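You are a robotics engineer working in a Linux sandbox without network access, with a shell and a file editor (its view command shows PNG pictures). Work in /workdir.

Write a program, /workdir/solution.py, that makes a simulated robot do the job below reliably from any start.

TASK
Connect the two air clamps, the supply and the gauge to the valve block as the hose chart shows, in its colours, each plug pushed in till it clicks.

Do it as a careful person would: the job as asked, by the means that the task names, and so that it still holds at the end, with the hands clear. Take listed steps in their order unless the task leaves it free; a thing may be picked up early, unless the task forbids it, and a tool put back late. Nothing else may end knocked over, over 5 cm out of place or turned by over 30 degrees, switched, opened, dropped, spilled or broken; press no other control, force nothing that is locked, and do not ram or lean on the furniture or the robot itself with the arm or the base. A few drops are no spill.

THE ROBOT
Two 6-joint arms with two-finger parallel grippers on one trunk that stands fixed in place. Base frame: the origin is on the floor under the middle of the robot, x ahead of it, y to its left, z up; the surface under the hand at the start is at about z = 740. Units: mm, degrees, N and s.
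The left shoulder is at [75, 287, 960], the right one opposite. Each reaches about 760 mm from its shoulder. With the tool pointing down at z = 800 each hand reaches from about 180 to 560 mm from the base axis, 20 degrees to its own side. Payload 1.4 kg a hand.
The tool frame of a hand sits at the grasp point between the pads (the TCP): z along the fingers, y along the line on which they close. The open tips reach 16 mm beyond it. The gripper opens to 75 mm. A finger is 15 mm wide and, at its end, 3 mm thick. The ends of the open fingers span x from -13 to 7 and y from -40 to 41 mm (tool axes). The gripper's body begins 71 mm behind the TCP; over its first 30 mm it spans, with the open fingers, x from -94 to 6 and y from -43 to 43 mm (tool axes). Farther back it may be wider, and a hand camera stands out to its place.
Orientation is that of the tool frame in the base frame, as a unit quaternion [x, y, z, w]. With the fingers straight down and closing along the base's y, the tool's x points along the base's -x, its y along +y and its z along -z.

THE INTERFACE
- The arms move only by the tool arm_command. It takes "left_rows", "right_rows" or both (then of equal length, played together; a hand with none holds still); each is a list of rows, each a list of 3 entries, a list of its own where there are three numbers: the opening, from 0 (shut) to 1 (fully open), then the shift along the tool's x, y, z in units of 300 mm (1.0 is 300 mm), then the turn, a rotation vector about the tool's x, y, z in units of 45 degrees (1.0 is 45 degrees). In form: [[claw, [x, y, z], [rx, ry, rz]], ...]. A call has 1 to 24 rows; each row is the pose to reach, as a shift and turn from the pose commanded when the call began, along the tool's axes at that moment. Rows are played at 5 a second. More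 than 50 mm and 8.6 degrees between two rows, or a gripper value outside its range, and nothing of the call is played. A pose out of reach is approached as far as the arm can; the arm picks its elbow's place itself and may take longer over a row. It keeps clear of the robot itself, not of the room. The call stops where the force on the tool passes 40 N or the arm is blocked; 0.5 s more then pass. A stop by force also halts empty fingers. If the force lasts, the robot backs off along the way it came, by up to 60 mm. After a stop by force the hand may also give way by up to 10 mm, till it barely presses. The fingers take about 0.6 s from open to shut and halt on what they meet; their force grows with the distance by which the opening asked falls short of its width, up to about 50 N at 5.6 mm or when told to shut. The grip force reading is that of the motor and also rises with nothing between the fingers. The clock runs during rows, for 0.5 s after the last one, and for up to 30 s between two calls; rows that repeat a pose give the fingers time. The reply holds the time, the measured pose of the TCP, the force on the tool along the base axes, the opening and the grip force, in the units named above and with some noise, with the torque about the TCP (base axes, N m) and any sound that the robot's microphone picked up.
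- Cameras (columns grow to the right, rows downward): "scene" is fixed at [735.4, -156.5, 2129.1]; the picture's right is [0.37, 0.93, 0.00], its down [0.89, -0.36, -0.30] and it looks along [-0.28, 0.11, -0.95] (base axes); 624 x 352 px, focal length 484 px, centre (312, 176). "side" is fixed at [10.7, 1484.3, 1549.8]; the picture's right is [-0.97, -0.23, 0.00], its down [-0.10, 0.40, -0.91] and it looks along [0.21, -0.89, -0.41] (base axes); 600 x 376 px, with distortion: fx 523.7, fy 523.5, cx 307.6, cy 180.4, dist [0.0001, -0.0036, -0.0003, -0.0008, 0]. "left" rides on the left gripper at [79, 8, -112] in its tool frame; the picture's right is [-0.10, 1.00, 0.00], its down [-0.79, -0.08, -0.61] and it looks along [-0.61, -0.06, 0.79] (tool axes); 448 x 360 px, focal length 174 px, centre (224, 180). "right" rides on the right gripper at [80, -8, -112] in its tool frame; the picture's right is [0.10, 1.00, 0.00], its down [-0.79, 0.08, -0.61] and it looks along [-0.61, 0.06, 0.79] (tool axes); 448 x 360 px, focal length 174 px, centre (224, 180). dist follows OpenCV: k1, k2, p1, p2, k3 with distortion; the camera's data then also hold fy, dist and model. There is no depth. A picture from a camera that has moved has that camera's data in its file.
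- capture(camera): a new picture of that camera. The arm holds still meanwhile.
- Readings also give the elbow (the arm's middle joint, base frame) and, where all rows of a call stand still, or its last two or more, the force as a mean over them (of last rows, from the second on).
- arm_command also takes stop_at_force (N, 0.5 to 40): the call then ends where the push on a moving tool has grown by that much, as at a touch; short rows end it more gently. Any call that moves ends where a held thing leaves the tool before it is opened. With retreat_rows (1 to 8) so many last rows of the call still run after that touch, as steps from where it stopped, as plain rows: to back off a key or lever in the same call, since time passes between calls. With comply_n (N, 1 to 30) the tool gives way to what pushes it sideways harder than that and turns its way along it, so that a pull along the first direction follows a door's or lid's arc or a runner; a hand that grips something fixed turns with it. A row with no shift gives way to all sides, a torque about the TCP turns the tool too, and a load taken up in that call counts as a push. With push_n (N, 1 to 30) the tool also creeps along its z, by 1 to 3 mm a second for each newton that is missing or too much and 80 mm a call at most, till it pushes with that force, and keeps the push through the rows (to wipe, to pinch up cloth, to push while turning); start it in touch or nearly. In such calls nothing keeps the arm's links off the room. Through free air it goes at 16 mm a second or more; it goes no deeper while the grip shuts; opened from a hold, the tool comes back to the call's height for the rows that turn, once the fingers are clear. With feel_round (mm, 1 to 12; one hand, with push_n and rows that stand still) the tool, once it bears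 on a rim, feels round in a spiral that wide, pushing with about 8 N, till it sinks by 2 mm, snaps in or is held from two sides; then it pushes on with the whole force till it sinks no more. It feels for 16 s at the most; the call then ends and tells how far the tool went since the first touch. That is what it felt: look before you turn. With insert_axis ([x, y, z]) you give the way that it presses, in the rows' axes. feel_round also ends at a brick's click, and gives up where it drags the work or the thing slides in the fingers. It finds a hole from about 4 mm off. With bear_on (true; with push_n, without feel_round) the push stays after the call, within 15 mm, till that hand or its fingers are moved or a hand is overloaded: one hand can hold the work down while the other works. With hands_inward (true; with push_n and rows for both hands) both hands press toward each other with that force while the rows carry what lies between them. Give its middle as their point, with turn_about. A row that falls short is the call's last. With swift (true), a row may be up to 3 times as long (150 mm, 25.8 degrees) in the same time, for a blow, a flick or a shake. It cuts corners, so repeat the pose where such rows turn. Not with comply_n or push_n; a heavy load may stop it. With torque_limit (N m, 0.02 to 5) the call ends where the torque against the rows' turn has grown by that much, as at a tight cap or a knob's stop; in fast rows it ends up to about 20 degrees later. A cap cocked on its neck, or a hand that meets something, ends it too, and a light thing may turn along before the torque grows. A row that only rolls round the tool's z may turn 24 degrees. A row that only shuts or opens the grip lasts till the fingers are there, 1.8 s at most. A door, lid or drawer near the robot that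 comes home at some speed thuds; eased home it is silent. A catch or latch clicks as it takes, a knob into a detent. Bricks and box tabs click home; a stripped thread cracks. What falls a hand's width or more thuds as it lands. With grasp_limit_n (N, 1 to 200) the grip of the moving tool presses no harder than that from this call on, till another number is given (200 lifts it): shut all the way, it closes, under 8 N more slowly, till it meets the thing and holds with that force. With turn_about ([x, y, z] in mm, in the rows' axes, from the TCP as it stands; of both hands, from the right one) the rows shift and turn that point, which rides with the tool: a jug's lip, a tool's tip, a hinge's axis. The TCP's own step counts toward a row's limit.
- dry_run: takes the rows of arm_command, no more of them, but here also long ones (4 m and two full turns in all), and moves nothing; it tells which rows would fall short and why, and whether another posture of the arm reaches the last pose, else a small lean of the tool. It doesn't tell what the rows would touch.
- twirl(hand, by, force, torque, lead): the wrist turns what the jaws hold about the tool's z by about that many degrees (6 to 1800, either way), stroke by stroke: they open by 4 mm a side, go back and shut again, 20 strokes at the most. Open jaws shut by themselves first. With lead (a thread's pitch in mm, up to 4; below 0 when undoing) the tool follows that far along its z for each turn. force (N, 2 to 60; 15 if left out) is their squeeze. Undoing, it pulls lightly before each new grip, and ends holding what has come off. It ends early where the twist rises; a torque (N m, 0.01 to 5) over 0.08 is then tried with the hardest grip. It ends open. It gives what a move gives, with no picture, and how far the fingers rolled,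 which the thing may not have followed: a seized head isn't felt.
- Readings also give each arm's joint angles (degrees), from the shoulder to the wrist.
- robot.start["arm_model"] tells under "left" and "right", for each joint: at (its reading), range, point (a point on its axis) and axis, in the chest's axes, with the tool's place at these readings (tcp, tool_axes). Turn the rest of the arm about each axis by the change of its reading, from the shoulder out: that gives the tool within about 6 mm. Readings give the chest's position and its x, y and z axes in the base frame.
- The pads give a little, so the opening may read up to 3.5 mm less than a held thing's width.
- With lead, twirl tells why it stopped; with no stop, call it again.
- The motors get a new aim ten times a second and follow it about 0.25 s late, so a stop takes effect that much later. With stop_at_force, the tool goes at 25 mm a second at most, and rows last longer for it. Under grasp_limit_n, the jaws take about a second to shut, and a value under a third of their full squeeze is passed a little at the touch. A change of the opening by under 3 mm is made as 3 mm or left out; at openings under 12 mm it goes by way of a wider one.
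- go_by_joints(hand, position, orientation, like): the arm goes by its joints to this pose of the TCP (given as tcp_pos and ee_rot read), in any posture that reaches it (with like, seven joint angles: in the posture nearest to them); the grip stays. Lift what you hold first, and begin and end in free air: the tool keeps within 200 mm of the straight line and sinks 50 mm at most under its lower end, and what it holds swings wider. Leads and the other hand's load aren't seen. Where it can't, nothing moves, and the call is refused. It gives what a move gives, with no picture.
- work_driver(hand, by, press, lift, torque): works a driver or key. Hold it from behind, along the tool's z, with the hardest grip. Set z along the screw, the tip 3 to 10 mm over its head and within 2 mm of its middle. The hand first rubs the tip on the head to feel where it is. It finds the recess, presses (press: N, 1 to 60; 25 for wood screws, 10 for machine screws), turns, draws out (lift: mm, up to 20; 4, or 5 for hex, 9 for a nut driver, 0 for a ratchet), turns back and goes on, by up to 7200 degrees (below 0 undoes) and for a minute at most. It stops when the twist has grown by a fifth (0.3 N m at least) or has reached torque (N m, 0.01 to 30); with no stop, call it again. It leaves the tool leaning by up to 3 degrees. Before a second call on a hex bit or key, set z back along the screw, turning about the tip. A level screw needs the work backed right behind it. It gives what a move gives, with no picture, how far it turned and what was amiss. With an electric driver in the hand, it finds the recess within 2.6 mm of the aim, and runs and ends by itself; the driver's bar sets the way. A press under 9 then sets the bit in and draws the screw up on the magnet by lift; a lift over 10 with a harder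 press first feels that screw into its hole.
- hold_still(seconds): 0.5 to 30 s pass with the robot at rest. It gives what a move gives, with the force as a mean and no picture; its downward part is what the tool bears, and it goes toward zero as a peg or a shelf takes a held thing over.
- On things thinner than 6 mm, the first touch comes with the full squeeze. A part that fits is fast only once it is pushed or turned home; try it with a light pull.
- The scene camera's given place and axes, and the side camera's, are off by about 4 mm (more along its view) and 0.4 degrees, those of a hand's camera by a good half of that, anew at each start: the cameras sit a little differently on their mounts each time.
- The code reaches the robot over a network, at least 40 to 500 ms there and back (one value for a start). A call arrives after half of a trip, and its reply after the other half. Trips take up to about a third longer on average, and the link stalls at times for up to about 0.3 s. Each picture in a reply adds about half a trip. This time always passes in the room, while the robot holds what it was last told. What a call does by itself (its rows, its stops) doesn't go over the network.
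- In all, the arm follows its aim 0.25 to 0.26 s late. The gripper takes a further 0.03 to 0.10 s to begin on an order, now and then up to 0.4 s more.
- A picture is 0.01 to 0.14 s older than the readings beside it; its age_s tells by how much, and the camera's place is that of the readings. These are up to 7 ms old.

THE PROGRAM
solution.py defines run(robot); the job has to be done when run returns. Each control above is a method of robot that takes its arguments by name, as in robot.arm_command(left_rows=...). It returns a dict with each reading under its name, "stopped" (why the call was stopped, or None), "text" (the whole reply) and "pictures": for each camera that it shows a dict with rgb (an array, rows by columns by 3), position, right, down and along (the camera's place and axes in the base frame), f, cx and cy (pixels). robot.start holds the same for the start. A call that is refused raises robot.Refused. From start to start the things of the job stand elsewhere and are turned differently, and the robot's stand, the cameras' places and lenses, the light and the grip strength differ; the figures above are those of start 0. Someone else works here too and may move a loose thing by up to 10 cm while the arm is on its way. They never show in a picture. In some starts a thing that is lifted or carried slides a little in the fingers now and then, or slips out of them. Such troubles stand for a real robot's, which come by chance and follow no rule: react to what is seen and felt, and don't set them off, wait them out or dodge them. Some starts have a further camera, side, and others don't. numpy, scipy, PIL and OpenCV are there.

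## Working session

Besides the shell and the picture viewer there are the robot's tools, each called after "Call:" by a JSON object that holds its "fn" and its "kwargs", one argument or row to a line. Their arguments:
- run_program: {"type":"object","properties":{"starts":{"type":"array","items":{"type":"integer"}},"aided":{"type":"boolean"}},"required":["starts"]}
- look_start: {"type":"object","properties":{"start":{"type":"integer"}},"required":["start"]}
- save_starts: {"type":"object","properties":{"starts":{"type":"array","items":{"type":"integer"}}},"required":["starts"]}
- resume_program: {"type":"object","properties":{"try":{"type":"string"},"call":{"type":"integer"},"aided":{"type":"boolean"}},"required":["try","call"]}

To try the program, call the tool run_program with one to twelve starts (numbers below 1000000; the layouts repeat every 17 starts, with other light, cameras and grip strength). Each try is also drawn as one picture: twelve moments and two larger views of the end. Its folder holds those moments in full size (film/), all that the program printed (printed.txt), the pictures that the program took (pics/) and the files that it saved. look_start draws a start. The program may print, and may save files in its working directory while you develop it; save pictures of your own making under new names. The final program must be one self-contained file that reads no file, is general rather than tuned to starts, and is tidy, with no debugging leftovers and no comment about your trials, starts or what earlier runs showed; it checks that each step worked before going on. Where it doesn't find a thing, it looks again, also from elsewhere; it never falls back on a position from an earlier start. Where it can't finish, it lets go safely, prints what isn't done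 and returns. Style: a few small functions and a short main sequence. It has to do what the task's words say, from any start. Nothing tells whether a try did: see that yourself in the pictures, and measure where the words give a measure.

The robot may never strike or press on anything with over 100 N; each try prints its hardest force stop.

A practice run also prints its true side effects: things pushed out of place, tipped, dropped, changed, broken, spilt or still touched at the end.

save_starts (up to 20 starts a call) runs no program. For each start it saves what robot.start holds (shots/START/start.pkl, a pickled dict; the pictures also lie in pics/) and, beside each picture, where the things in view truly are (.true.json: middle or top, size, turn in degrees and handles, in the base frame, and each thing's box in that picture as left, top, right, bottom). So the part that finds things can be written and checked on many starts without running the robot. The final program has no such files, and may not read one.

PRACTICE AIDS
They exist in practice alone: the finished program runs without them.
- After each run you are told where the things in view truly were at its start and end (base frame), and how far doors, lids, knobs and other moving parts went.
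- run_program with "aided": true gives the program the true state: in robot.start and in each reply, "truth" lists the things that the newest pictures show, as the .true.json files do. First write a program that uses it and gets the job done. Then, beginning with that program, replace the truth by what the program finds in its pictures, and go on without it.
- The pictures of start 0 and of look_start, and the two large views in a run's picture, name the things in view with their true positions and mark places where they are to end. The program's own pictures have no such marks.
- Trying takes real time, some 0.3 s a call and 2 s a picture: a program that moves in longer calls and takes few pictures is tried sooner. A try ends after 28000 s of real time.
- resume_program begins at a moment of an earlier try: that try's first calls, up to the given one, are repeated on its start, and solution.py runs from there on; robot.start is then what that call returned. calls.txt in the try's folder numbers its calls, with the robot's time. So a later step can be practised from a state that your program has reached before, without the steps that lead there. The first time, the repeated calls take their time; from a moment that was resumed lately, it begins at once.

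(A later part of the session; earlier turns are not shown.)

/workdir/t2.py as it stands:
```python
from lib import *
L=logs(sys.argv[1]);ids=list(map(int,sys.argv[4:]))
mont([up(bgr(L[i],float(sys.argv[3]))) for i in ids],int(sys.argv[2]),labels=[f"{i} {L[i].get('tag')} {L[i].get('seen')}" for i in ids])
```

Call:
{"fn": "run_program", "kwargs": {
  "starts": [136,255,272,289,306,92,93,94,95,96,97,98]
}}

```text
start 136: the program ran to its end; ended at 998 s after 586 calls; force stops 1, the hardest at 40 N; side effects: none; picture: runs/064_start136/film.png
truly, at the start (base frame, mm): yellow clamp hose middle [273.0, 256.0, 746.0]; yellow hose plug middle [349.0, 355.0, 747.0], turned -57.0 degrees; yellow hose plug middle [382.0, 288.0, 748.0], turned -49.0 degrees; blue clamp hose middle [298.0, 161.0, 746.0]; blue hose plug middle [411.0, 202.0, 747.0], turned -94.0 degrees; blue hose plug middle [410.0, 111.0, 747.0], turned -92.0 degrees; red clamp hose middle [260.0, 15.0, 744.0]; red hose plug middle [369.0, 70.0, 747.0], turned -86.0 degrees; red hose plug middle [376.0, -23.0, 747.0], turned -86.0 degrees; red clamp hose middle [337.0, -84.0, 744.0]; red hose plug middle [452.0, -49.0, 747.0], turned -97.0 degrees; red hose plug middle [447.0, -144.0, 747.0], turned -97.0 degrees; blue clamp hose middle [269.0, -164.0, 746.0]; blue hose plug middle [339.0, -40.0, 755.0], turned -50.0 degrees; blue hose plug middle [399.0, -206.0, 747.0], turned -83.0 degrees; white clamp hose middle [314.0, -301.0, 744.0]
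truly, at the end (base frame, mm): yellow clamp hose middle [375.0, 179.0, 774.0]; yellow hose plug middle [474.0, 295.0, 785.0], turned -90.0 degrees; yellow hose plug middle [474.0, 60.0, 785.0], turned -91.0 degrees; blue clamp hose middle [373.0, 84.0, 769.0]; blue hose plug middle [474.0, 192.0, 785.0], turned -89.0 degrees; blue hose plug middle [474.0, -28.0, 785.0], turned -92.0 degrees; red clamp hose middle [364.0, 80.0, 766.0]; red hose plug middle [474.0, 147.0, 785.0], turned -89.0 degrees; red hose plug middle [474.0, 16.0, 785.0], turned -91.0 degrees; red clamp hose middle [373.0, -182.0, 768.0]; red hose plug middle [474.0, -72.0, 785.0], turned -89.0 degrees; red hose plug middle [474.0, -292.0, 785.0], turned -91.0 degrees; blue clamp hose middle [365.0, -183.0, 765.0]; blue hose plug middle [474.0, -116.0, 785.0], turned -90.0 degrees; blue hose plug middle [474.0, -248.0, 784.0], turned -90.0 degrees; white clamp hose middle [375.0, -277.0, 773.0]
FILLED 12

start 255: the program ran to its end; ended at 1832 s after 986 calls; force stops 1, the hardest at 40 N; side effects: none; picture: runs/064_start255/film.png
truly, at the start (base frame, mm): yellow clamp hose middle [273.0, 256.0, 746.0]; yellow hose plug middle [349.0, 355.0, 747.0], turned -57.0 degrees; yellow hose plug middle [382.0, 288.0, 748.0], turned -49.0 degrees; blue clamp hose middle [298.0, 161.0, 746.0]; blue hose plug middle [411.0, 202.0, 747.0], turned -94.0 degrees; blue hose plug middle [410.0, 111.0, 747.0], turned -92.0 degrees; red clamp hose middle [260.0, 15.0, 744.0]; red hose plug middle [369.0, 70.0, 747.0], turned -86.0 degrees; red hose plug middle [376.0, -23.0, 747.0], turned -86.0 degrees; red clamp hose middle [337.0, -84.0, 744.0]; red hose plug middle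 [452.0, -49.0, 747.0], turned -97.0 degrees; red hose plug middle [447.0, -144.0, 747.0], turned -97.0 degrees; blue clamp hose middle [269.0, -164.0, 746.0]; blue hose plug middle [339.0, -40.0, 755.0], turned -50.0 degrees; blue hose plug middle [399.0, -206.0, 747.0], turned -83.0 degrees; white clamp hose middle [314.0, -301.0, 744.0]
truly, at the end (base frame, mm): yellow clamp hose middle [375.0, 178.0, 773.0]; yellow hose plug middle [474.0, 294.0, 785.0], turned -89.0 degrees; yellow hose plug middle [474.0, 60.0, 785.0], turned -90.0 degrees; blue clamp hose middle [373.0, 84.0, 769.0]; blue hose plug middle [474.0, 192.0, 785.0], turned -90.0 degrees; blue hose plug middle [474.0, -27.0, 785.0], turned -92.0 degrees; red clamp hose middle [364.0, 81.0, 766.0]; red hose plug middle [474.0, 148.0, 785.0], turned -90.0 degrees; red hose plug middle [474.0, 16.0, 785.0], turned -91.0 degrees; red clamp hose middle [387.0, -182.0, 767.0]; red hose plug middle [473.0, -72.0, 784.0], turned -91.0 degrees; red hose plug middle [474.0, -291.0, 785.0], turned -92.0 degrees; blue clamp hose middle [344.0, -214.0, 755.0]; blue hose plug middle [423.0, -116.0, 749.0], turned -65.0 degrees; blue hose plug middle [474.0, -248.0, 784.0], turned -90.0 degrees; white clamp hose middle [299.0, -345.0, 744.0]
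FILLED 9

start 272: the program ran to its end; ended at 1067 s after 615 calls; force stops 0; side effects: none; picture: runs/064_start272/film.png
truly, at the start (base frame, mm): yellow clamp hose middle [273.0, 256.0, 746.0]; yellow hose plug middle [349.0, 355.0, 747.0], turned -57.0 degrees; yellow hose plug middle [382.0, 288.0, 748.0], turned -49.0 degrees; blue clamp hose middle [298.0, 161.0, 746.0]; blue hose plug middle [411.0, 202.0, 747.0], turned -94.0 degrees; blue hose plug middle [410.0, 111.0, 747.0], turned -92.0 degrees; red clamp hose middle [260.0, 15.0, 744.0]; red hose plug middle [369.0, 70.0, 747.0], turned -86.0 degrees; red hose plug middle [376.0, -23.0, 747.0], turned -86.0 degrees; red clamp hose middle [337.0, -84.0, 744.0]; red hose plug middle [452.0, -49.0, 747.0], turned -97.0 degrees; red hose plug middle [447.0, -144.0, 747.0], turned -97.0 degrees; blue clamp hose middle [269.0, -164.0, 746.0]; blue hose plug middle [339.0, -40.0, 755.0], turned -50.0 degrees; blue hose plug middle [399.0, -206.0, 747.0], turned -83.0 degrees; white clamp hose middle [314.0, -301.0, 744.0]
truly, at the end (base frame, mm): yellow clamp hose middle [374.0, 179.0, 774.0]; yellow hose plug middle [474.0, 295.0, 785.0], turned -90.0 degrees; yellow hose plug middle [474.0, 60.0, 785.0], turned -91.0 degrees; blue clamp hose middle [373.0, 84.0, 769.0]; blue hose plug middle [474.0, 192.0, 785.0], turned -89.0 degrees; blue hose plug middle [474.0, -27.0, 785.0], turned -92.0 degrees; red clamp hose middle [364.0, 82.0, 767.0]; red hose plug middle [474.0, 148.0, 785.0], turned -90.0 degrees; red hose plug middle [474.0, 16.0, 785.0], turned -91.0 degrees; red clamp hose middle [373.0, -177.0, 769.0]; red hose plug middle [474.0, -72.0, 785.0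], turned -90.0 degrees; red hose plug middle [473.0, -291.0, 785.0], turned -92.0 degrees; blue clamp hose middle [364.0, -183.0, 767.0]; blue hose plug middle [474.0, -116.0, 785.0], turned -90.0 degrees; blue hose plug middle [474.0, -248.0, 785.0], turned -90.0 degrees; white clamp hose middle [374.0, -277.0, 774.0]
FILLED 12

start 289: the program ran to its end; ended at 1813 s after 1090 calls; force stops 1, the hardest at 40 N; side effects: none; picture: runs/064_start289/film.png
truly, at the start (base frame, mm): yellow clamp hose middle [273.0, 256.0, 746.0]; yellow hose plug middle [349.0, 355.0, 747.0], turned -57.0 degrees; yellow hose plug middle [382.0, 288.0, 748.0], turned -49.0 degrees; blue clamp hose middle [298.0, 161.0, 746.0]; blue hose plug middle [411.0, 202.0, 747.0], turned -94.0 degrees; blue hose plug middle [410.0, 111.0, 747.0], turned -92.0 degrees; red clamp hose middle [260.0, 15.0, 744.0]; red hose plug middle [369.0, 70.0, 747.0], turned -86.0 degrees; red hose plug middle [376.0, -23.0, 747.0], turned -86.0 degrees; red clamp hose middle [337.0, -84.0, 744.0]; red hose plug middle [452.0, -49.0, 747.0], turned -97.0 degrees; red hose plug middle [447.0, -144.0, 747.0], turned -97.0 degrees; blue clamp hose middle [269.0, -164.0, 746.0]; blue hose plug middle [339.0, -40.0, 755.0], turned -50.0 degrees; blue hose plug middle [399.0, -206.0, 747.0], turned -83.0 degrees; white clamp hose middle [314.0, -301.0, 744.0]
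truly, at the end (base frame, mm): yellow clamp hose middle [357.0, 100.0, 762.0]; yellow hose plug middle [455.0, 165.0, 759.0], turned -94.0 degrees; yellow hose plug middle [474.0, 60.0, 785.0], turned -91.0 degrees; blue clamp hose middle [371.0, 84.0, 774.0]; blue hose plug middle [472.0, 192.0, 785.0], turned -89.0 degrees; blue hose plug middle [474.0, -27.0, 785.0], turned -92.0 degrees; red clamp hose middle [368.0, 86.0, 764.0]; red hose plug middle [471.0, 148.0, 784.0], turned -91.0 degrees; red hose plug middle [474.0, 16.0, 785.0], turned -90.0 degrees; red clamp hose middle [397.0, -175.0, 773.0]; red hose plug middle [473.0, -72.0, 785.0], turned -91.0 degrees; red hose plug middle [474.0, -291.0, 785.0], turned -92.0 degrees; blue clamp hose middle [365.0, -183.0, 765.0]; blue hose plug middle [474.0, -117.0, 785.0], turned -88.0 degrees; blue hose plug middle [474.0, -248.0, 785.0], turned -90.0 degrees; white clamp hose middle [374.0, -277.0, 772.0]
FILLED 11

start 306: the program ran to its end; ended at 967 s after 592 calls; force stops 1, the hardest at 40 N; side effects: none; picture: runs/064_start306/film.png
truly, at the start (base frame, mm): yellow clamp hose middle [273.0, 256.0, 746.0]; yellow hose plug middle [349.0, 355.0, 747.0], turned -57.0 degrees; yellow hose plug middle [382.0, 288.0, 748.0], turned -49.0 degrees; blue clamp hose middle [298.0, 161.0, 746.0]; blue hose plug middle [411.0, 202.0, 747.0], turned -94.0 degrees; blue hose plug middle [410.0, 111.0, 747.0], turned -92.0 degrees; red clamp hose middle [260.0, 15.0, 744.0]; red hose plug middle [369.0, 70.0, 747.0], turned -86.0 degrees; red hose plug middle [376.0, -23.0, 747.0], turned -86.0 degrees; red clamp hose middle [337.0, -84.0, 744.0]; red hose plug middle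 [452.0, -49.0, 747.0], turned -97.0 degrees; red hose plug middle [447.0, -144.0, 747.0], turned -97.0 degrees; blue clamp hose middle [269.0, -164.0, 746.0]; blue hose plug middle [339.0, -40.0, 755.0], turned -50.0 degrees; blue hose plug middle [399.0, -206.0, 747.0], turned -83.0 degrees; white clamp hose middle [314.0, -301.0, 744.0]
truly, at the end (base frame, mm): yellow clamp hose middle [375.0, 178.0, 774.0]; yellow hose plug middle [474.0, 295.0, 785.0], turned -89.0 degrees; yellow hose plug middle [474.0, 60.0, 785.0], turned -91.0 degrees; blue clamp hose middle [373.0, 84.0, 769.0]; blue hose plug middle [474.0, 192.0, 785.0], turned -89.0 degrees; blue hose plug middle [474.0, -27.0, 785.0], turned -92.0 degrees; red clamp hose middle [364.0, 82.0, 767.0]; red hose plug middle [474.0, 148.0, 785.0], turned -90.0 degrees; red hose plug middle [474.0, 16.0, 785.0], turned -92.0 degrees; red clamp hose middle [388.0, -184.0, 771.0]; red hose plug middle [474.0, -72.0, 784.0], turned -90.0 degrees; red hose plug middle [474.0, -292.0, 785.0], turned -92.0 degrees; blue clamp hose middle [365.0, -182.0, 764.0]; blue hose plug middle [474.0, -116.0, 784.0], turned -90.0 degrees; blue hose plug middle [474.0, -248.0, 785.0], turned -90.0 degrees; white clamp hose middle [375.0, -277.0, 773.0]
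FILLED 12

start 92: the program ran to its end; ended at 879 s after 565 calls; force stops 0; side effects: none; picture: runs/064_start92/film.png
truly, at the start (base frame, mm): yellow clamp hose middle [384.0, 438.0, 744.0]; yellow hose plug middle [459.0, 535.0, 747.0], turned -61.0 degrees; yellow hose plug middle [506.0, 452.0, 747.0], turned -61.0 degrees; blue clamp hose middle [320.0, 217.0, 744.0]; blue hose plug middle [428.0, 275.0, 747.0], turned -85.0 degrees; blue hose plug middle [436.0, 179.0, 747.0], turned -85.0 degrees; red clamp hose middle [363.0, 161.0, 746.0]; red hose plug middle [464.0, 231.0, 747.0], turned -77.0 degrees; red hose plug middle [483.0, 139.0, 747.0], turned -78.0 degrees; red clamp hose middle [350.0, 7.0, 744.0]; red hose plug middle [453.0, 75.0, 747.0], turned -80.0 degrees; red hose plug middle [470.0, -20.0, 747.0], turned -80.0 degrees; blue clamp hose middle [326.0, -154.0, 744.0]; blue hose plug middle [397.0, -54.0, 747.0], turned -58.0 degrees; blue hose plug middle [447.0, -135.0, 747.0], turned -58.0 degrees; white clamp hose middle [380.0, -290.0, 744.0]
truly, at the end (base frame, mm): yellow clamp hose middle [425.0, 327.0, 774.0]; yellow hose plug middle [524.0, 445.0, 785.0], turned -90.0 degrees; yellow hose plug middle [524.0, 210.0, 785.0], turned -90.0 degrees; blue clamp hose middle [424.0, 232.0, 767.0]; blue hose plug middle [524.0, 342.0, 785.0], turned -89.0 degrees; blue hose plug middle [524.0, 122.0, 785.0], turned -91.0 degrees; red clamp hose middle [414.0, 233.0, 768.0]; red hose plug middle [524.0, 298.0, 785.0], turned -90.0 degrees; red hose plug middle [524.0, 166.0, 785.0], turned -90.0 degrees; red clamp hose middle [423.0, -33.0, 769.0]; red hose plug middle [524.0, 77.0, 785.0],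 turned -88.0 degrees; red hose plug middle [524.0, -142.0, 785.0], turned -91.0 degrees; blue clamp hose middle [414.0, -31.0, 766.0]; blue hose plug middle [524.0, 34.0, 785.0], turned -90.0 degrees; blue hose plug middle [524.0, -98.0, 785.0], turned -91.0 degrees; white clamp hose middle [424.0, -127.0, 774.0]
FILLED 12

start 93: the program ran to its end; ended at 872 s after 492 calls; force stops 0; side effects: none; picture: runs/064_start93/film.png
truly, at the start (base frame, mm): yellow clamp hose middle [334.0, 288.0, 744.0]; yellow hose plug middle [456.0, 303.0, 747.0], turned -106.0 degrees; yellow hose plug middle [429.0, 210.0, 747.0], turned -106.0 degrees; blue clamp hose middle [342.0, 31.0, 744.0]; blue hose plug middle [460.0, 65.0, 747.0], turned -97.0 degrees; blue hose plug middle [448.0, -31.0, 747.0], turned -97.0 degrees; red clamp hose middle [320.0, -6.0, 746.0]; red hose plug middle [441.0, 18.0, 747.0], turned -101.0 degrees; red hose plug middle [421.0, -75.0, 747.0], turned -102.0 degrees; red clamp hose middle [287.0, -203.0, 744.0]; red hose plug middle [382.0, -125.0, 747.0], turned -74.0 degrees; red hose plug middle [409.0, -217.0, 747.0], turned -73.0 degrees; blue clamp hose middle [284.0, -320.0, 744.0]; blue hose plug middle [397.0, -271.0, 747.0], turned -89.0 degrees; blue hose plug middle [398.0, -367.0, 747.0], turned -89.0 degrees; white clamp hose middle [236.0, -456.0, 744.0]
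truly, at the end (base frame, mm): yellow clamp hose middle [374.0, 127.0, 774.0]; yellow hose plug middle [474.0, 245.0, 785.0], turned -90.0 degrees; yellow hose plug middle [474.0, 10.0, 785.0], turned -91.0 degrees; blue clamp hose middle [373.0, 33.0, 767.0]; blue hose plug middle [474.0, 141.0, 785.0], turned -88.0 degrees; blue hose plug middle [474.0, -77.0, 785.0], turned -92.0 degrees; red clamp hose middle [364.0, 34.0, 768.0]; red hose plug middle [474.0, 98.0, 785.0], turned -90.0 degrees; red hose plug middle [474.0, -34.0, 785.0], turned -91.0 degrees; red clamp hose middle [373.0, -233.0, 769.0]; red hose plug middle [474.0, -122.0, 785.0], turned -89.0 degrees; red hose plug middle [474.0, -342.0, 785.0], turned -91.0 degrees; blue clamp hose middle [364.0, -231.0, 767.0]; blue hose plug middle [474.0, -166.0, 785.0], turned -90.0 degrees; blue hose plug middle [474.0, -298.0, 785.0], turned -90.0 degrees; white clamp hose middle [375.0, -327.0, 774.0]
FILLED 12

start 94: the program ran to its end; ended at 884 s after 490 calls; force stops 0; side effects: none; picture: runs/064_start94/film.png
truly, at the start (base frame, mm): yellow clamp hose middle [299.0, 291.0, 744.0]; yellow hose plug middle [422.0, 286.0, 747.0], turned -115.0 degrees; yellow hose plug middle [381.0, 199.0, 747.0], turned -115.0 degrees; blue clamp hose middle [281.0, 53.0, 744.0]; blue hose plug middle [367.0, 141.0, 747.0], turned -67.0 degrees; blue hose plug middle [404.0, 53.0, 747.0], turned -67.0 degrees; red clamp hose middle [361.0, -59.0, 744.0]; red hose plug middle [465.0, 7.0, 747.0], turned -81.0 degrees; red hose plug middle [481.0, -88.0, 747.0], turned -81.0 degrees; red clamp hose middle [327.0, -114.0, 749.0]; red hose plug middle [437.0, -53.0, 747.0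], turned -82.0 degrees; red hose plug middle [442.0, -150.0, 749.0], turned -83.0 degrees; blue clamp hose middle [363.0, -179.0, 744.0]; blue hose plug middle [485.0, -197.0, 747.0], turned -122.0 degrees; blue hose plug middle [434.0, -279.0, 747.0], turned -122.0 degrees; white clamp hose middle [389.0, -453.0, 744.0]
truly, at the end (base frame, mm): yellow clamp hose middle [425.0, 128.0, 773.0]; yellow hose plug middle [524.0, 245.0, 785.0], turned -89.0 degrees; yellow hose plug middle [524.0, 10.0, 785.0], turned -91.0 degrees; blue clamp hose middle [423.0, 31.0, 768.0]; blue hose plug middle [524.0, 141.0, 785.0], turned -88.0 degrees; blue hose plug middle [524.0, -78.0, 784.0], turned -91.0 degrees; red clamp hose middle [414.0, 32.0, 765.0]; red hose plug middle [524.0, 98.0, 784.0], turned -90.0 degrees; red hose plug middle [524.0, -34.0, 785.0], turned -90.0 degrees; red clamp hose middle [422.0, -232.0, 771.0]; red hose plug middle [524.0, -123.0, 785.0], turned -89.0 degrees; red hose plug middle [524.0, -342.0, 785.0], turned -92.0 degrees; blue clamp hose middle [415.0, -233.0, 765.0]; blue hose plug middle [524.0, -166.0, 785.0], turned -90.0 degrees; blue hose plug middle [523.0, -298.0, 785.0], turned -90.0 degrees; white clamp hose middle [425.0, -327.0, 774.0]
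FILLED 12

start 95: the program ran to its end; ended at 849 s after 530 calls; force stops 0; side effects: none; picture: runs/064_start95/film.png
truly, at the start (base frame, mm): yellow clamp hose middle [264.0, 327.0, 746.0]; yellow hose plug middle [375.0, 291.0, 748.0], turned -131.0 degrees; yellow hose plug middle [340.0, 236.0, 747.0], turned -118.0 degrees; blue clamp hose middle [327.0, 309.0, 744.0]; blue hose plug middle [446.0, 309.0, 747.0], turned -116.0 degrees; blue hose plug middle [410.0, 209.0, 747.0], turned -121.0 degrees; red clamp hose middle [336.0, -37.0, 746.0]; red hose plug middle [449.0, 12.0, 747.0], turned -89.0 degrees; red hose plug middle [449.0, -84.0, 747.0], turned -90.0 degrees; red clamp hose middle [328.0, -72.0, 744.0]; red hose plug middle [439.0, -22.0, 747.0], turned -88.0 degrees; red hose plug middle [443.0, -117.0, 747.0], turned -89.0 degrees; blue clamp hose middle [325.0, -223.0, 744.0]; blue hose plug middle [430.0, -159.0, 747.0], turned -82.0 degrees; blue hose plug middle [444.0, -254.0, 747.0], turned -82.0 degrees; white clamp hose middle [250.0, -330.0, 744.0]
truly, at the end (base frame, mm): yellow clamp hose middle [376.0, 228.0, 766.0]; yellow hose plug middle [474.0, 345.0, 785.0], turned -89.0 degrees; yellow hose plug middle [474.0, 110.0, 785.0], turned -91.0 degrees; blue clamp hose middle [373.0, 133.0, 765.0]; blue hose plug middle [474.0, 241.0, 785.0], turned -88.0 degrees; blue hose plug middle [473.0, 22.0, 785.0], turned -91.0 degrees; red clamp hose middle [363.0, 133.0, 770.0]; red hose plug middle [474.0, 198.0, 785.0], turned -90.0 degrees; red hose plug middle [474.0, 66.0, 785.0], turned -92.0 degrees; red clamp hose middle [373.0, -133.0, 768.0]; red hose plug middle [474.0, -22.0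, 785.0], turned -89.0 degrees; red hose plug middle [474.0, -242.0, 785.0], turned -91.0 degrees; blue clamp hose middle [365.0, -131.0, 765.0]; blue hose plug middle [474.0, -66.0, 785.0], turned -90.0 degrees; blue hose plug middle [474.0, -198.0, 785.0], turned -89.0 degrees; white clamp hose middle [375.0, -227.0, 772.0]
FILLED 12

start 96: the program ran to its end; ended at 890 s after 578 calls; force stops 0; side effects: none; picture: runs/064_start96/film.png
truly, at the start (base frame, mm): yellow clamp hose middle [398.0, 509.0, 744.0]; yellow hose plug middle [521.0, 513.0, 747.0], turned -111.0 degrees; yellow hose plug middle [487.0, 423.0, 747.0], turned -111.0 degrees; blue clamp hose middle [258.0, 247.0, 743.0]; blue hose plug middle [380.0, 256.0, 747.0], turned -109.0 degrees; blue hose plug middle [349.0, 165.0, 747.0], turned -109.0 degrees; red clamp hose middle [371.0, 77.0, 746.0]; red hose plug middle [496.0, 122.0, 747.0], turned -93.0 degrees; red hose plug middle [460.0, -24.0, 747.0], turned -117.0 degrees; red clamp hose middle [358.0, 90.0, 744.0]; red hose plug middle [448.0, 170.0, 747.0], turned -74.0 degrees; red hose plug middle [482.0, 83.0, 747.0], turned -70.0 degrees; blue clamp hose middle [309.0, -109.0, 744.0]; blue hose plug middle [422.0, -62.0, 747.0], turned -90.0 degrees; blue hose plug middle [422.0, -158.0, 747.0], turned -90.0 degrees; white clamp hose middle [364.0, -348.0, 744.0]
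truly, at the end (base frame, mm): yellow clamp hose middle [425.0, 326.0, 774.0]; yellow hose plug middle [524.0, 445.0, 785.0], turned -89.0 degrees; yellow hose plug middle [524.0, 210.0, 785.0], turned -90.0 degrees; blue clamp hose middle [423.0, 233.0, 767.0]; blue hose plug middle [524.0, 341.0, 785.0], turned -88.0 degrees; blue hose plug middle [524.0, 122.0, 785.0], turned -91.0 degrees; red clamp hose middle [423.0, -33.0, 769.0]; red hose plug middle [524.0, 77.0, 785.0], turned -88.0 degrees; red hose plug middle [524.0, -142.0, 785.0], turned -91.0 degrees; red clamp hose middle [413.0, 233.0, 768.0]; red hose plug middle [524.0, 298.0, 785.0], turned -90.0 degrees; red hose plug middle [522.0, 166.0, 785.0], turned -90.0 degrees; blue clamp hose middle [414.0, -31.0, 766.0]; blue hose plug middle [524.0, 34.0, 785.0], turned -90.0 degrees; blue hose plug middle [524.0, -98.0, 785.0], turned -90.0 degrees; white clamp hose middle [425.0, -127.0, 774.0]
FILLED 12

start 97: the program ran to its end; ended at 878 s after 546 calls; force stops 1, the hardest at 40 N; side effects: none; picture: runs/064_start97/film.png
truly, at the start (base frame, mm): yellow clamp hose middle [261.0, 276.0, 744.0]; yellow hose plug middle [351.0, 360.0, 747.0], turned -70.0 degrees; yellow hose plug middle [384.0, 269.0, 747.0], turned -70.0 degrees; blue clamp hose middle [282.0, 43.0, 744.0]; blue hose plug middle [390.0, 102.0, 747.0], turned -84.0 degrees; blue hose plug middle [399.0, 7.0, 747.0], turned -84.0 degrees; red clamp hose middle [325.0, 6.0, 746.0]; red hose plug middle [435.0, 60.0, 747.0], turned -87.0 degrees; red hose plug middle [440.0, -36.0, 747.0], turned -87.0 degrees; red clamp hose middle [281.0, -116.0, 744.0]; red hose plug middle [385.0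, -81.0, 747.0], turned -93.0 degrees; red hose plug middle [394.0, -103.0, 747.0], turned -64.0 degrees; blue clamp hose middle [243.0, -264.0, 744.0]; blue hose plug middle [357.0, -227.0, 747.0], turned -96.0 degrees; blue hose plug middle [353.0, -316.0, 747.0], turned -93.0 degrees; white clamp hose middle [313.0, -429.0, 744.0]
truly, at the end (base frame, mm): yellow clamp hose middle [375.0, 176.0, 774.0]; yellow hose plug middle [474.0, 295.0, 785.0], turned -89.0 degrees; yellow hose plug middle [474.0, 60.0, 785.0], turned -91.0 degrees; blue clamp hose middle [373.0, 83.0, 768.0]; blue hose plug middle [474.0, 191.0, 785.0], turned -88.0 degrees; blue hose plug middle [473.0, -28.0, 784.0], turned -91.0 degrees; red clamp hose middle [364.0, 82.0, 766.0]; red hose plug middle [474.0, 148.0, 785.0], turned -90.0 degrees; red hose plug middle [474.0, 16.0, 785.0], turned -89.0 degrees; red clamp hose middle [373.0, -183.0, 769.0]; red hose plug middle [474.0, -73.0, 785.0], turned -88.0 degrees; red hose plug middle [474.0, -292.0, 785.0], turned -91.0 degrees; blue clamp hose middle [364.0, -180.0, 767.0]; blue hose plug middle [474.0, -116.0, 785.0], turned -90.0 degrees; blue hose plug middle [474.0, -248.0, 785.0], turned -90.0 degrees; white clamp hose middle [375.0, -276.0, 774.0]
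FILLED 12

start 98: the program ran to its end; ended at 1076 s after 603 calls; force stops 1, the hardest at 40 N; side effects: none; picture: runs/064_start98/film.png
truly, at the start (base frame, mm): yellow clamp hose middle [255.0, 171.0, 743.0]; yellow hose plug middle [357.0, 236.0, 748.0], turned -81.0 degrees; yellow hose plug middle [376.0, 144.0, 747.0], turned -80.0 degrees; blue clamp hose middle [371.0, 228.0, 744.0]; blue hose plug middle [490.0, 261.0, 747.0], turned -98.0 degrees; blue hose plug middle [477.0, 166.0, 747.0], turned -98.0 degrees; red clamp hose middle [321.0, 11.0, 744.0]; red hose plug middle [419.0, 85.0, 747.0], turned -76.0 degrees; red hose plug middle [442.0, -8.0, 747.0], turned -76.0 degrees; red clamp hose middle [349.0, -36.0, 749.0]; red hose plug middle [453.0, -42.0, 749.0], turned 103.0 degrees; red hose plug middle [446.0, -83.0, 748.0], turned 49.0 degrees; blue clamp hose middle [391.0, -226.0, 744.0]; blue hose plug middle [511.0, -222.0, 747.0], turned -111.0 degrees; blue hose plug middle [488.0, -293.0, 747.0], turned -101.0 degrees; white clamp hose middle [347.0, -401.0, 744.0]
truly, at the end (base frame, mm): yellow clamp hose middle [424.0, 177.0, 773.0]; yellow hose plug middle [524.0, 294.0, 785.0], turned -89.0 degrees; yellow hose plug middle [524.0, 60.0, 785.0], turned -91.0 degrees; blue clamp hose middle [423.0, 81.0, 767.0]; blue hose plug middle [524.0, 192.0, 785.0], turned -89.0 degrees; blue hose plug middle [524.0, -28.0, 785.0], turned -92.0 degrees; red clamp hose middle [415.0, 85.0, 764.0]; red hose plug middle [524.0, 148.0, 784.0], turned -90.0 degrees; red hose plug middle [524.0, 16.0, 785.0], turned -90.0 degrees; red clamp hose middle [424.0, -176.0, 773.0]; red hose plug middle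 [524.0, -72.0, 785.0], turned -90.0 degrees; red hose plug middle [524.0, -292.0, 785.0], turned 89.0 degrees; blue clamp hose middle [414.0, -186.0, 770.0]; blue hose plug middle [524.0, -116.0, 785.0], turned -90.0 degrees; blue hose plug middle [524.0, -248.0, 785.0], turned -90.0 degrees; white clamp hose middle [424.0, -277.0, 781.0]
FILLED 12
```

```bash
cd /workdir; awk '/SURVEY left.*\[1, 2, 4, 5, 10\]/{f=1} f' runs/064_start289/dbg.txt | grep -E "SURVEY left|CONNECT y|SHIFT y|  yellow|pick|insert|!|FETCH|carry|out" | grep -vE "snap|links|blocked|head pan" | cut -c1-130 | head -60
```

```text
[338] SURVEY left pic 55 [1, 2, 4, 5, 10] t554
        yellow [-139  384] y106 d12 s0.83 -> 3 e0.00 c0.00
        yellow [-227  361] y109 d3 s0.79 -> 0 e0.00 c4.00
[341] SHIFT yellow [-227  361] y109 d3 s0.79 to yellow [-90 459] y0 d-0 s0.79
[396]   pick (-42, 0) True [-208.6  314.5  761.7] [-29.1  20.2 107.5] w5.3 t590
[397]   carry [-140.0  459.2  757.0] 784 err [ -2.5 -16.2   8.8] w 5.3
[399]    ! ['heard: thud']
[405] SURVEY left pic 59 [1, 2, 4, 5, 10] t611
        yellow [-63 354] y11 d-0 s0.81 -> 0 e0.00 c3.32
        yellow [ -3 340] y50 d20 s0.64 -> 3 e3.00 c3.00
[408] SHIFT yellow [ -3 340] y50 d20 s0.64 to yellow [-80 292] y0 d-0 s0.64
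[419]    out [-40 -12   0]
[425]   pick (-42, 38) True [-66.8 284.1 760.7] [ 3.9 -7.4 59.7] w4.8 t637
[426]   carry [-137.1  292.4  754.6] 782 err [-1.7 -4.5  0.6] w 4.8
[428]    ! ['heard: thud']
[434] SURVEY left pic 63 [1, 2, 4, 5, 10] t651
        yellow [-79 343] y58 d19 s0.89 -> 3 e0.00 c0.00
        yellow [-136  329] y26 d0 s0.93 -> 0 e0.00 c3.37
[439] CONNECT yellow [-79 343] y58 d19 s0.89 -> 3 tilt 30
[450]   pick (0, 30.0) True [-87.4 333.2 758.5] [  0.6   0.1  57.9] w13.3 t680
[452]   carry [-77.0 113.0 792.3] 834 err [ 15.9   2.6  11.0] w 13.3
[465]  insert 3 True
[473] SURVEY left pic 68 [1, 2, 3, 4, 5, 10] t727
        yellow [-16 131] y-61 d-1 s0.70 -> 0 e3.00 c3.00
[477] SHIFT yellow [-16 131] y-61 d-1 s0.70 to yellow [-80 275] y27 d-0 s0.70
[487]    out [-25  15   0]
[494]   pick (0, 30) True [-43.5 151.9 763.7] [ -0.0  -0.9 -60.9] w13.4 t756
[495]   carry [-92.2 268.6 755.5] 832 err [ 10.4 -10.5  13.7] w 13.4
[503] SURVEY left pic 72 [1, 2, 3, 4, 5, 10] t771
        yellow [-23 207] y-15 d14 s0.54 -> 0 e5.47 c5.47
[507] SHIFT yellow [-23 207] y-15 d14 s0.54 to yellow [-80 279] y30 d-0 s0.54
[518]    out [-35 -45   0]
[529]    ! ['row 8 (left hand): the held thing left the tool']
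[529]   pick (-42, 30) False [-102.9  165.3  762.0] [  0.8  -1.3 -10.7] w1.5 t814
[537] SURVEY left pic 76 [1, 2, 3, 4, 5, 10] t824
        yellow [-22 202] y-15 d15 s0.52 -> 0 e5.00 c5.00
[541] SHIFT yellow [-22 202] y-15 d15 s0.52 to yellow [-80 286] y33 d-0 s0.52
[552]    out [-35  30   0]
[562]   pick (-64, 30) True [-104.7  215.2  777.9] [-5.3 -4.9 19.4] w5.6 t862
[563]   carry [-145.2  243.7  755.5] 832 err [ 39.4 -24.9  25.6] w 5.6
[571] SURVEY left pic 80 [1, 2, 3, 4, 5, 10] t876
        yellow [-30 209] y-11 d21 s0.58 -> 0 e5.38 c5.38
[575] SHIFT yellow [-30 209] y-11 d21 s0.58 to yellow [-80 269] y25 d-0 s0.58
[586]    out [-30 -33   0]
[593]   pick (-20, 30) False [-62.6 204.4 771.9] [ -3.0  -0.8 -13.8] w2.4 t906
[601] SURVEY left pic 84 [1, 2, 3, 4, 5, 10] t917
        yellow [-24 203] y-15 d18 s0.52 -> 0 e5.02 c5.02
[604] CONNECT yellow [-24 203] y-15 d18 s0.52 -> 0 tilt 30
[607]    out [-35 -33   0]
[610]   pick (0, 30.0) False [-62.4 188.3 773.7] [ -3.8   4.7 -16.1] w24.8 t937
[618] SURVEY left pic 88 [1, 2, 3, 4, 5, 10] t947
        yellow [-24 206] y-10 d18 s0.52 -> 0 e5.70 c5.70
[622] SHIFT yellow [-24 206] y-10 d18 s0.52 to yellow [-80 272] y26 d-0 s0.52
[633]    out [-35  24   0]
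[642]   pick (-64, 30) False [-129.9  225.9  763.0] [-0.0 -1.0 22.3] w1.5 t983
[650] SURVEY left pic 92 [1, 2, 3, 4, 5, 10] t993
        yellow [-21 209] y-3 d18 s0.61 -> 0 e5.70 c5.70
[653] CONNECT yellow [-21 209] y-3 d18 s0.61 -> 0 tilt 30
[656]    out [-35  48   0]
[659]   pick (0, 30.0) False [-62.6 244.3 767.5] [ 7.8  6.1 -1.6] w24.8 t1013
```

```bash
cd /workdir; awk '/SURVEY right.*\[0, 1, 2, 3, 4, 5, 10\]/{f=1} f' runs/064_start255/dbg.txt | grep -E "SURVEY|CONNECT|SHIFT|  blue|  red|pick|insert|!|FETCH|held" | grep -vE "snap|links|blocked|head pan" | cut -c1-130 | head -130
```

```text
[462] SURVEY right pic 77 [0, 1, 2, 3, 4, 5, 10] t814
        red [-68 -22] y41 d3 s0.82 -> 6 e0.00 c0.00
        blue [-145  -99] y31 d6 s0.94 -> 7 e0.19 c1.21
        blue [ -99 -150] y38 d2 s0.89 -> 9 e0.00 c0.77
[465] CONNECT red [-68 -22] y41 d3 s0.82 -> 6 tilt 30
[475]   pick (0, 30.0) True [-79.5 -31.2 761.6] [ 0.5 -0.1 41.5] w13.4 t842
[479]   held [ 13.6   0.3 -11.2] [-0.0  0.9  2.1] w 13.4 ports [6, 7, 8, 9] pic 81
[484]  insert 6 True
[492] SURVEY right pic 82 [0, 1, 2, 3, 4, 5, 6, 10] t876
        blue [-113  -75] y25 d6 s0.88 -> 7 e1.17 c2.19
        blue [ -92 -150] y34 d1 s0.89 -> 9 e0.00 c1.68
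[497] CONNECT blue [ -92 -150] y34 d1 s0.89 -> 9 tilt 30
[506]   pick (0, 30.0) True [-101.2 -156.7  761.5] [ 0.2 -0.5 34.3] w13.4 t902
[510]   held [ 13.5   0.8 -11.5] [ 0.0 -1.0  1.0] w 13.4 ports [7, 8, 9, 11] pic 86
[515]  insert 9 True
[523] SURVEY right pic 87 [0, 1, 2, 3, 4, 5, 6, 9, 10] t935
        blue [-114  -64] y41 d6 s0.85 -> 7 e1.31 c1.31
[526] CONNECT blue [-114  -64] y41 d6 s0.85 -> 7 tilt 30
[535]   pick (0, 30.0) True [-124.5  -76.2  761.9] [  0.6   0.7  40.8] w13.6 t962
[539]   held None w 13.6 ports [7] pic 91
[539]  insert 7 False
[548] SURVEY right pic 92 [0, 1, 2, 3, 4, 5, 6, 9, 10] t985
        blue [-65 -68] y29 d8 s0.63 -> 7 e0.26 c0.26
[551] CONNECT blue [-65 -68] y29 d8 s0.63 -> 7 tilt 30
[560]   pick (0, 30.0) True [-75.1 -74.6 761.2] [ 0.3 -0.5 24.5] w13.4 t1010
[564]   held None w 13.4 ports [7] pic 96
[564]  insert 7 False
[573] SURVEY right pic 97 [0, 1, 2, 3, 4, 5, 6, 9, 10] t1033
        blue [-129   87] y-46 d-8 s0.28 -> None e1.29 
        blue [-62 -67] y24 d6 s0.62 -> 7 e0.50 c0.50
[576] CONNECT blue [-62 -67] y24 d6 s0.62 -> 7 tilt 30
[585]   pick (0, 30.0) True [-109.4  -79.7  765.6] [ 0.9 -1.0 18.0] w13.4 t1059
[589]   held None w 13.4 ports [7] pic 101
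[589]  insert 7 False
[598] SURVEY right pic 102 [0, 1, 2, 3, 4, 5, 6, 9, 10] t1082
        blue [-58 -63] y27 d9 s0.54 -> 7 e0.00 c0.00
[601] CONNECT blue [-58 -63] y27 d9 s0.54 -> 7 tilt 30
[611]   pick (0, 30.0) True [-75.9 -92.5 769.3] [ 2.6 -2.0 27.8] w13.6 t1110
[615]   held None w 13.4 ports [7] pic 106
[615]  insert 7 False
[624] SURVEY right pic 107 [0, 1, 2, 3, 4, 5, 6, 9, 10] t1133
        blue [-68 -66] y29 d9 s0.61 -> 7 e0.21 c0.21
[627] CONNECT blue [-68 -66] y29 d9 s0.61 -> 7 tilt 30
[636]   pick (0, 30.0) True [-80.6 -73.4 761.4] [-0.1  0.6 26.9] w13.4 t1158
[640]   held None w 13.4 ports [7] pic 111
[640]  insert 7 False
[649] SURVEY right pic 112 [0, 1, 2, 3, 4, 5, 6, 9, 10] t1181
        blue [-66 -69] y23 d6 s0.54 -> 7 e0.38 c0.38
[652] CONNECT blue [-66 -69] y23 d6 s0.54 -> 7 tilt 30
[660]   pick (0, 30.0) True [-97.5 -47.9 762.1] [-3.3  0.4 25.1] w13.6 t1204
[664]   held None w 13.6 ports [7] pic 116
[664]  insert 7 False
[673] SURVEY right pic 117 [0, 1, 2, 3, 4, 5, 6, 9, 10] t1228
        blue [-127   81] y-47 d-7 s0.28 -> None e1.36 
        blue [-65 -65] y30 d10 s0.57 -> 7 e0.00 c0.00
[676] CONNECT blue [-65 -65] y30 d10 s0.57 -> 7 tilt 30
[684]   pick (0, 30.0) True [-88.9 -93.0 769.7] [ 1.9 -2.7 28.4] w13.6 t1250
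[688]   held None w 13.4 ports [7] pic 121
[688]  insert 7 False
[697] SURVEY right pic 122 [0, 1, 2, 3, 4, 5, 6, 9, 10] t1273
        blue [-67 -66] y29 d9 s0.62 -> 7 e0.29 c0.29
[700] CONNECT blue [-67 -66] y29 d9 s0.62 -> 7 tilt 30
[711]   pick (0, 30.0) True [-79.6 -72.6 761.0] [-0.0  0.3 28.6] w13.4 t1302
[715]   held None w 13.4 ports [7] pic 126
[715]  insert 7 False
[724] SURVEY right pic 127 [0, 1, 2, 3, 4, 5, 6, 9, 10] t1325
        blue [-63 -67] y23 d4 s0.62 -> 7 e0.33 c0.33
[727] CONNECT blue [-63 -67] y23 d4 s0.62 -> 7 tilt 30
[737]   pick (0, 30.0) True [-87.6 -94.2 769.9] [ 2.1 -2.7 27.4] w13.4 t1353
[741]   held None w 13.4 ports [7] pic 131
[741]  insert 7 False
[750] SURVEY right pic 132 [0, 1, 2, 3, 4, 5, 6, 9, 10] t1376
        blue [-128   83] y-23 d17 s0.27 -> None e1.33 
        blue [-64 -65] y28 d9 s0.54 -> 7 e0.00 c0.00
[753] CONNECT blue [-64 -65] y28 d9 s0.54 -> 7 tilt 30
[763]   pick (0, 30.0) True [-96.1 -44.6 761.8] [-3.2 -0.9 22.1] w13.4 t1403
[767]   held None w 13.4 ports [7] pic 136
[767]  insert 7 False
[776] SURVEY right pic 137 [0, 1, 2, 3, 4, 5, 6, 9, 10] t1427
        blue [-129   80] y-26 d20 s0.28 -> None e1.14 
        blue [-67 -66] y28 d8 s0.63 -> 7 e0.17 c0.17
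[779] CONNECT blue [-67 -66] y28 d8 s0.63 -> 7 tilt 30
[788]   pick (0, 30.0) True [-78.6 -75.2 761.0] [ 0.2 -0.1 24.1] w13.4 t1451
[792]   held None w 13.4 ports [7] pic 141
[792]  insert 7 False
[801] SURVEY right pic 142 [0, 1, 2, 3, 4, 5, 6, 9, 10] t1474
        blue [-130   86] y-47 d-8 s0.32 -> None e1.29 
        blue [-63 -67] y25 d7 s0.69 -> 7 e0.50 c0.50
[804] CONNECT blue [-63 -67] y25 d7 s0.69 -> 7 tilt 30
[813]   pick (0, 30.0) True [-101.0  -42.8  761.8] [-3.6 -0.6 17.9] w13.4 t1499
[817]   held None w 13.4 ports [7] pic 146
[817]  insert 7 False
[826] SURVEY right pic 147 [0, 1, 2, 3, 4, 5, 6, 9, 10] t1522
        blue [-64 -68] y24 d7 s0.61 -> 7 e0.00 c0.00
[829] CONNECT blue [-64 -68] y24 d7 s0.61 -> 7 tilt 30
[838]   pick (0, 30.0) True [-101.2  -45.3  761.7] [-2.9 -1.1 21.4] w13.4 t1548
[842]   held None w 13.4 ports [7] pic 151
[842]  insert 7 False
[851] SURVEY right pic 152 [0, 1, 2, 3, 4, 5, 6, 9, 10] t1571
        blue [-125   79] y-43 d-3 s0.29 -> None e1.36 
        blue [-67 -67] y27 d8 s0.63 -> 7 e0.26 c0.26
[854] CONNECT blue [-67 -67] y27 d8 s0.63 -> 7 tilt 30
[862]   pick (0, 30.0) True [-78.6 -73.7 761.2] [ 0.0 -0.1 23.9] w13.4 t1593
[866]   held None w 13.3 ports [7] pic 156
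[866]  insert 7 False
[876] SURVEY left pic 157 [0, 1, 2, 3, 4, 5, 6, 9, 10] t1619
        blue [-65 -67] y29 d-2 s0.55 -> 7 e0.26 c0.26
[883] SURVEY right pic 160 [0, 1, 2, 3, 4, 5, 6, 9, 10] t1632
        blue [-127   81] y-46 d-5 s0.29 -> None e1.33 
        blue [-65 -67] y26 d8 s0.65 -> 7 e0.00 c0.00
[886] CONNECT blue [-65 -67] y26 d8 s0.65 -> 7 tilt 30
[896]   pick (0, 30.0) True [-98.2 -43.9 761.5] [-3.0 -1.0 22.3] w13.4 t1660
[900]   held None w 13.4 ports [7] pic 164
[900]  insert 7 False
[909] SURVEY right pic 165 [0, 1, 2, 3, 4, 5, 6, 9, 10] t1683
        blue [-65 -66] y28 d8 s0.60 -> 7 e0.29 c0.29
[912] CONNECT blue [-65 -66] y28 d8 s0.60 -> 7 tilt 30
[920]   pick (0, 30.0) True [-78.1 -72.8 760.8] [  0.2   0.2  24.7] w13.6 t1705
[924]   held None w 13.6 ports [7] pic 169
[924]  insert 7 False
[933] SURVEY right pic 170 [0, 1, 2, 3, 4, 5, 6, 9, 10] t1727
        blue [-65 -66] y26 d7 s0.66 -> 7 e0.50 c0.50
[936] CONNECT blue [-65 -66] y26 d7 s0.66 -> 7 tilt 30
[944]    ! ['row 10 (right hand): the force on the tool passed its limit at 40 N (the readings are from after the stop)']
[947]   pick (0, 30.0) True [-97.7 -47.8 762.0] [-4.0 -0.4 23.1] w13.4 t1758
[951]   held None w 13.4 ports [7] pic 174
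[951]  insert 7 False
[960] SURVEY right pic 175 [0, 1, 2, 3, 4, 5, 6, 9, 10] t1780
        blue [-61 -63] y27 d9 s0.56 -> 7 e0.00 c0.00
[963] CONNECT blue [-61 -63] y27 d9 s0.56 -> 7 tilt 30
```

```bash
cd /workdir; python t2.py 064_start255 3 1.4 87 89 90 91 94 96 101 106 116
```

```text
(no output)
```

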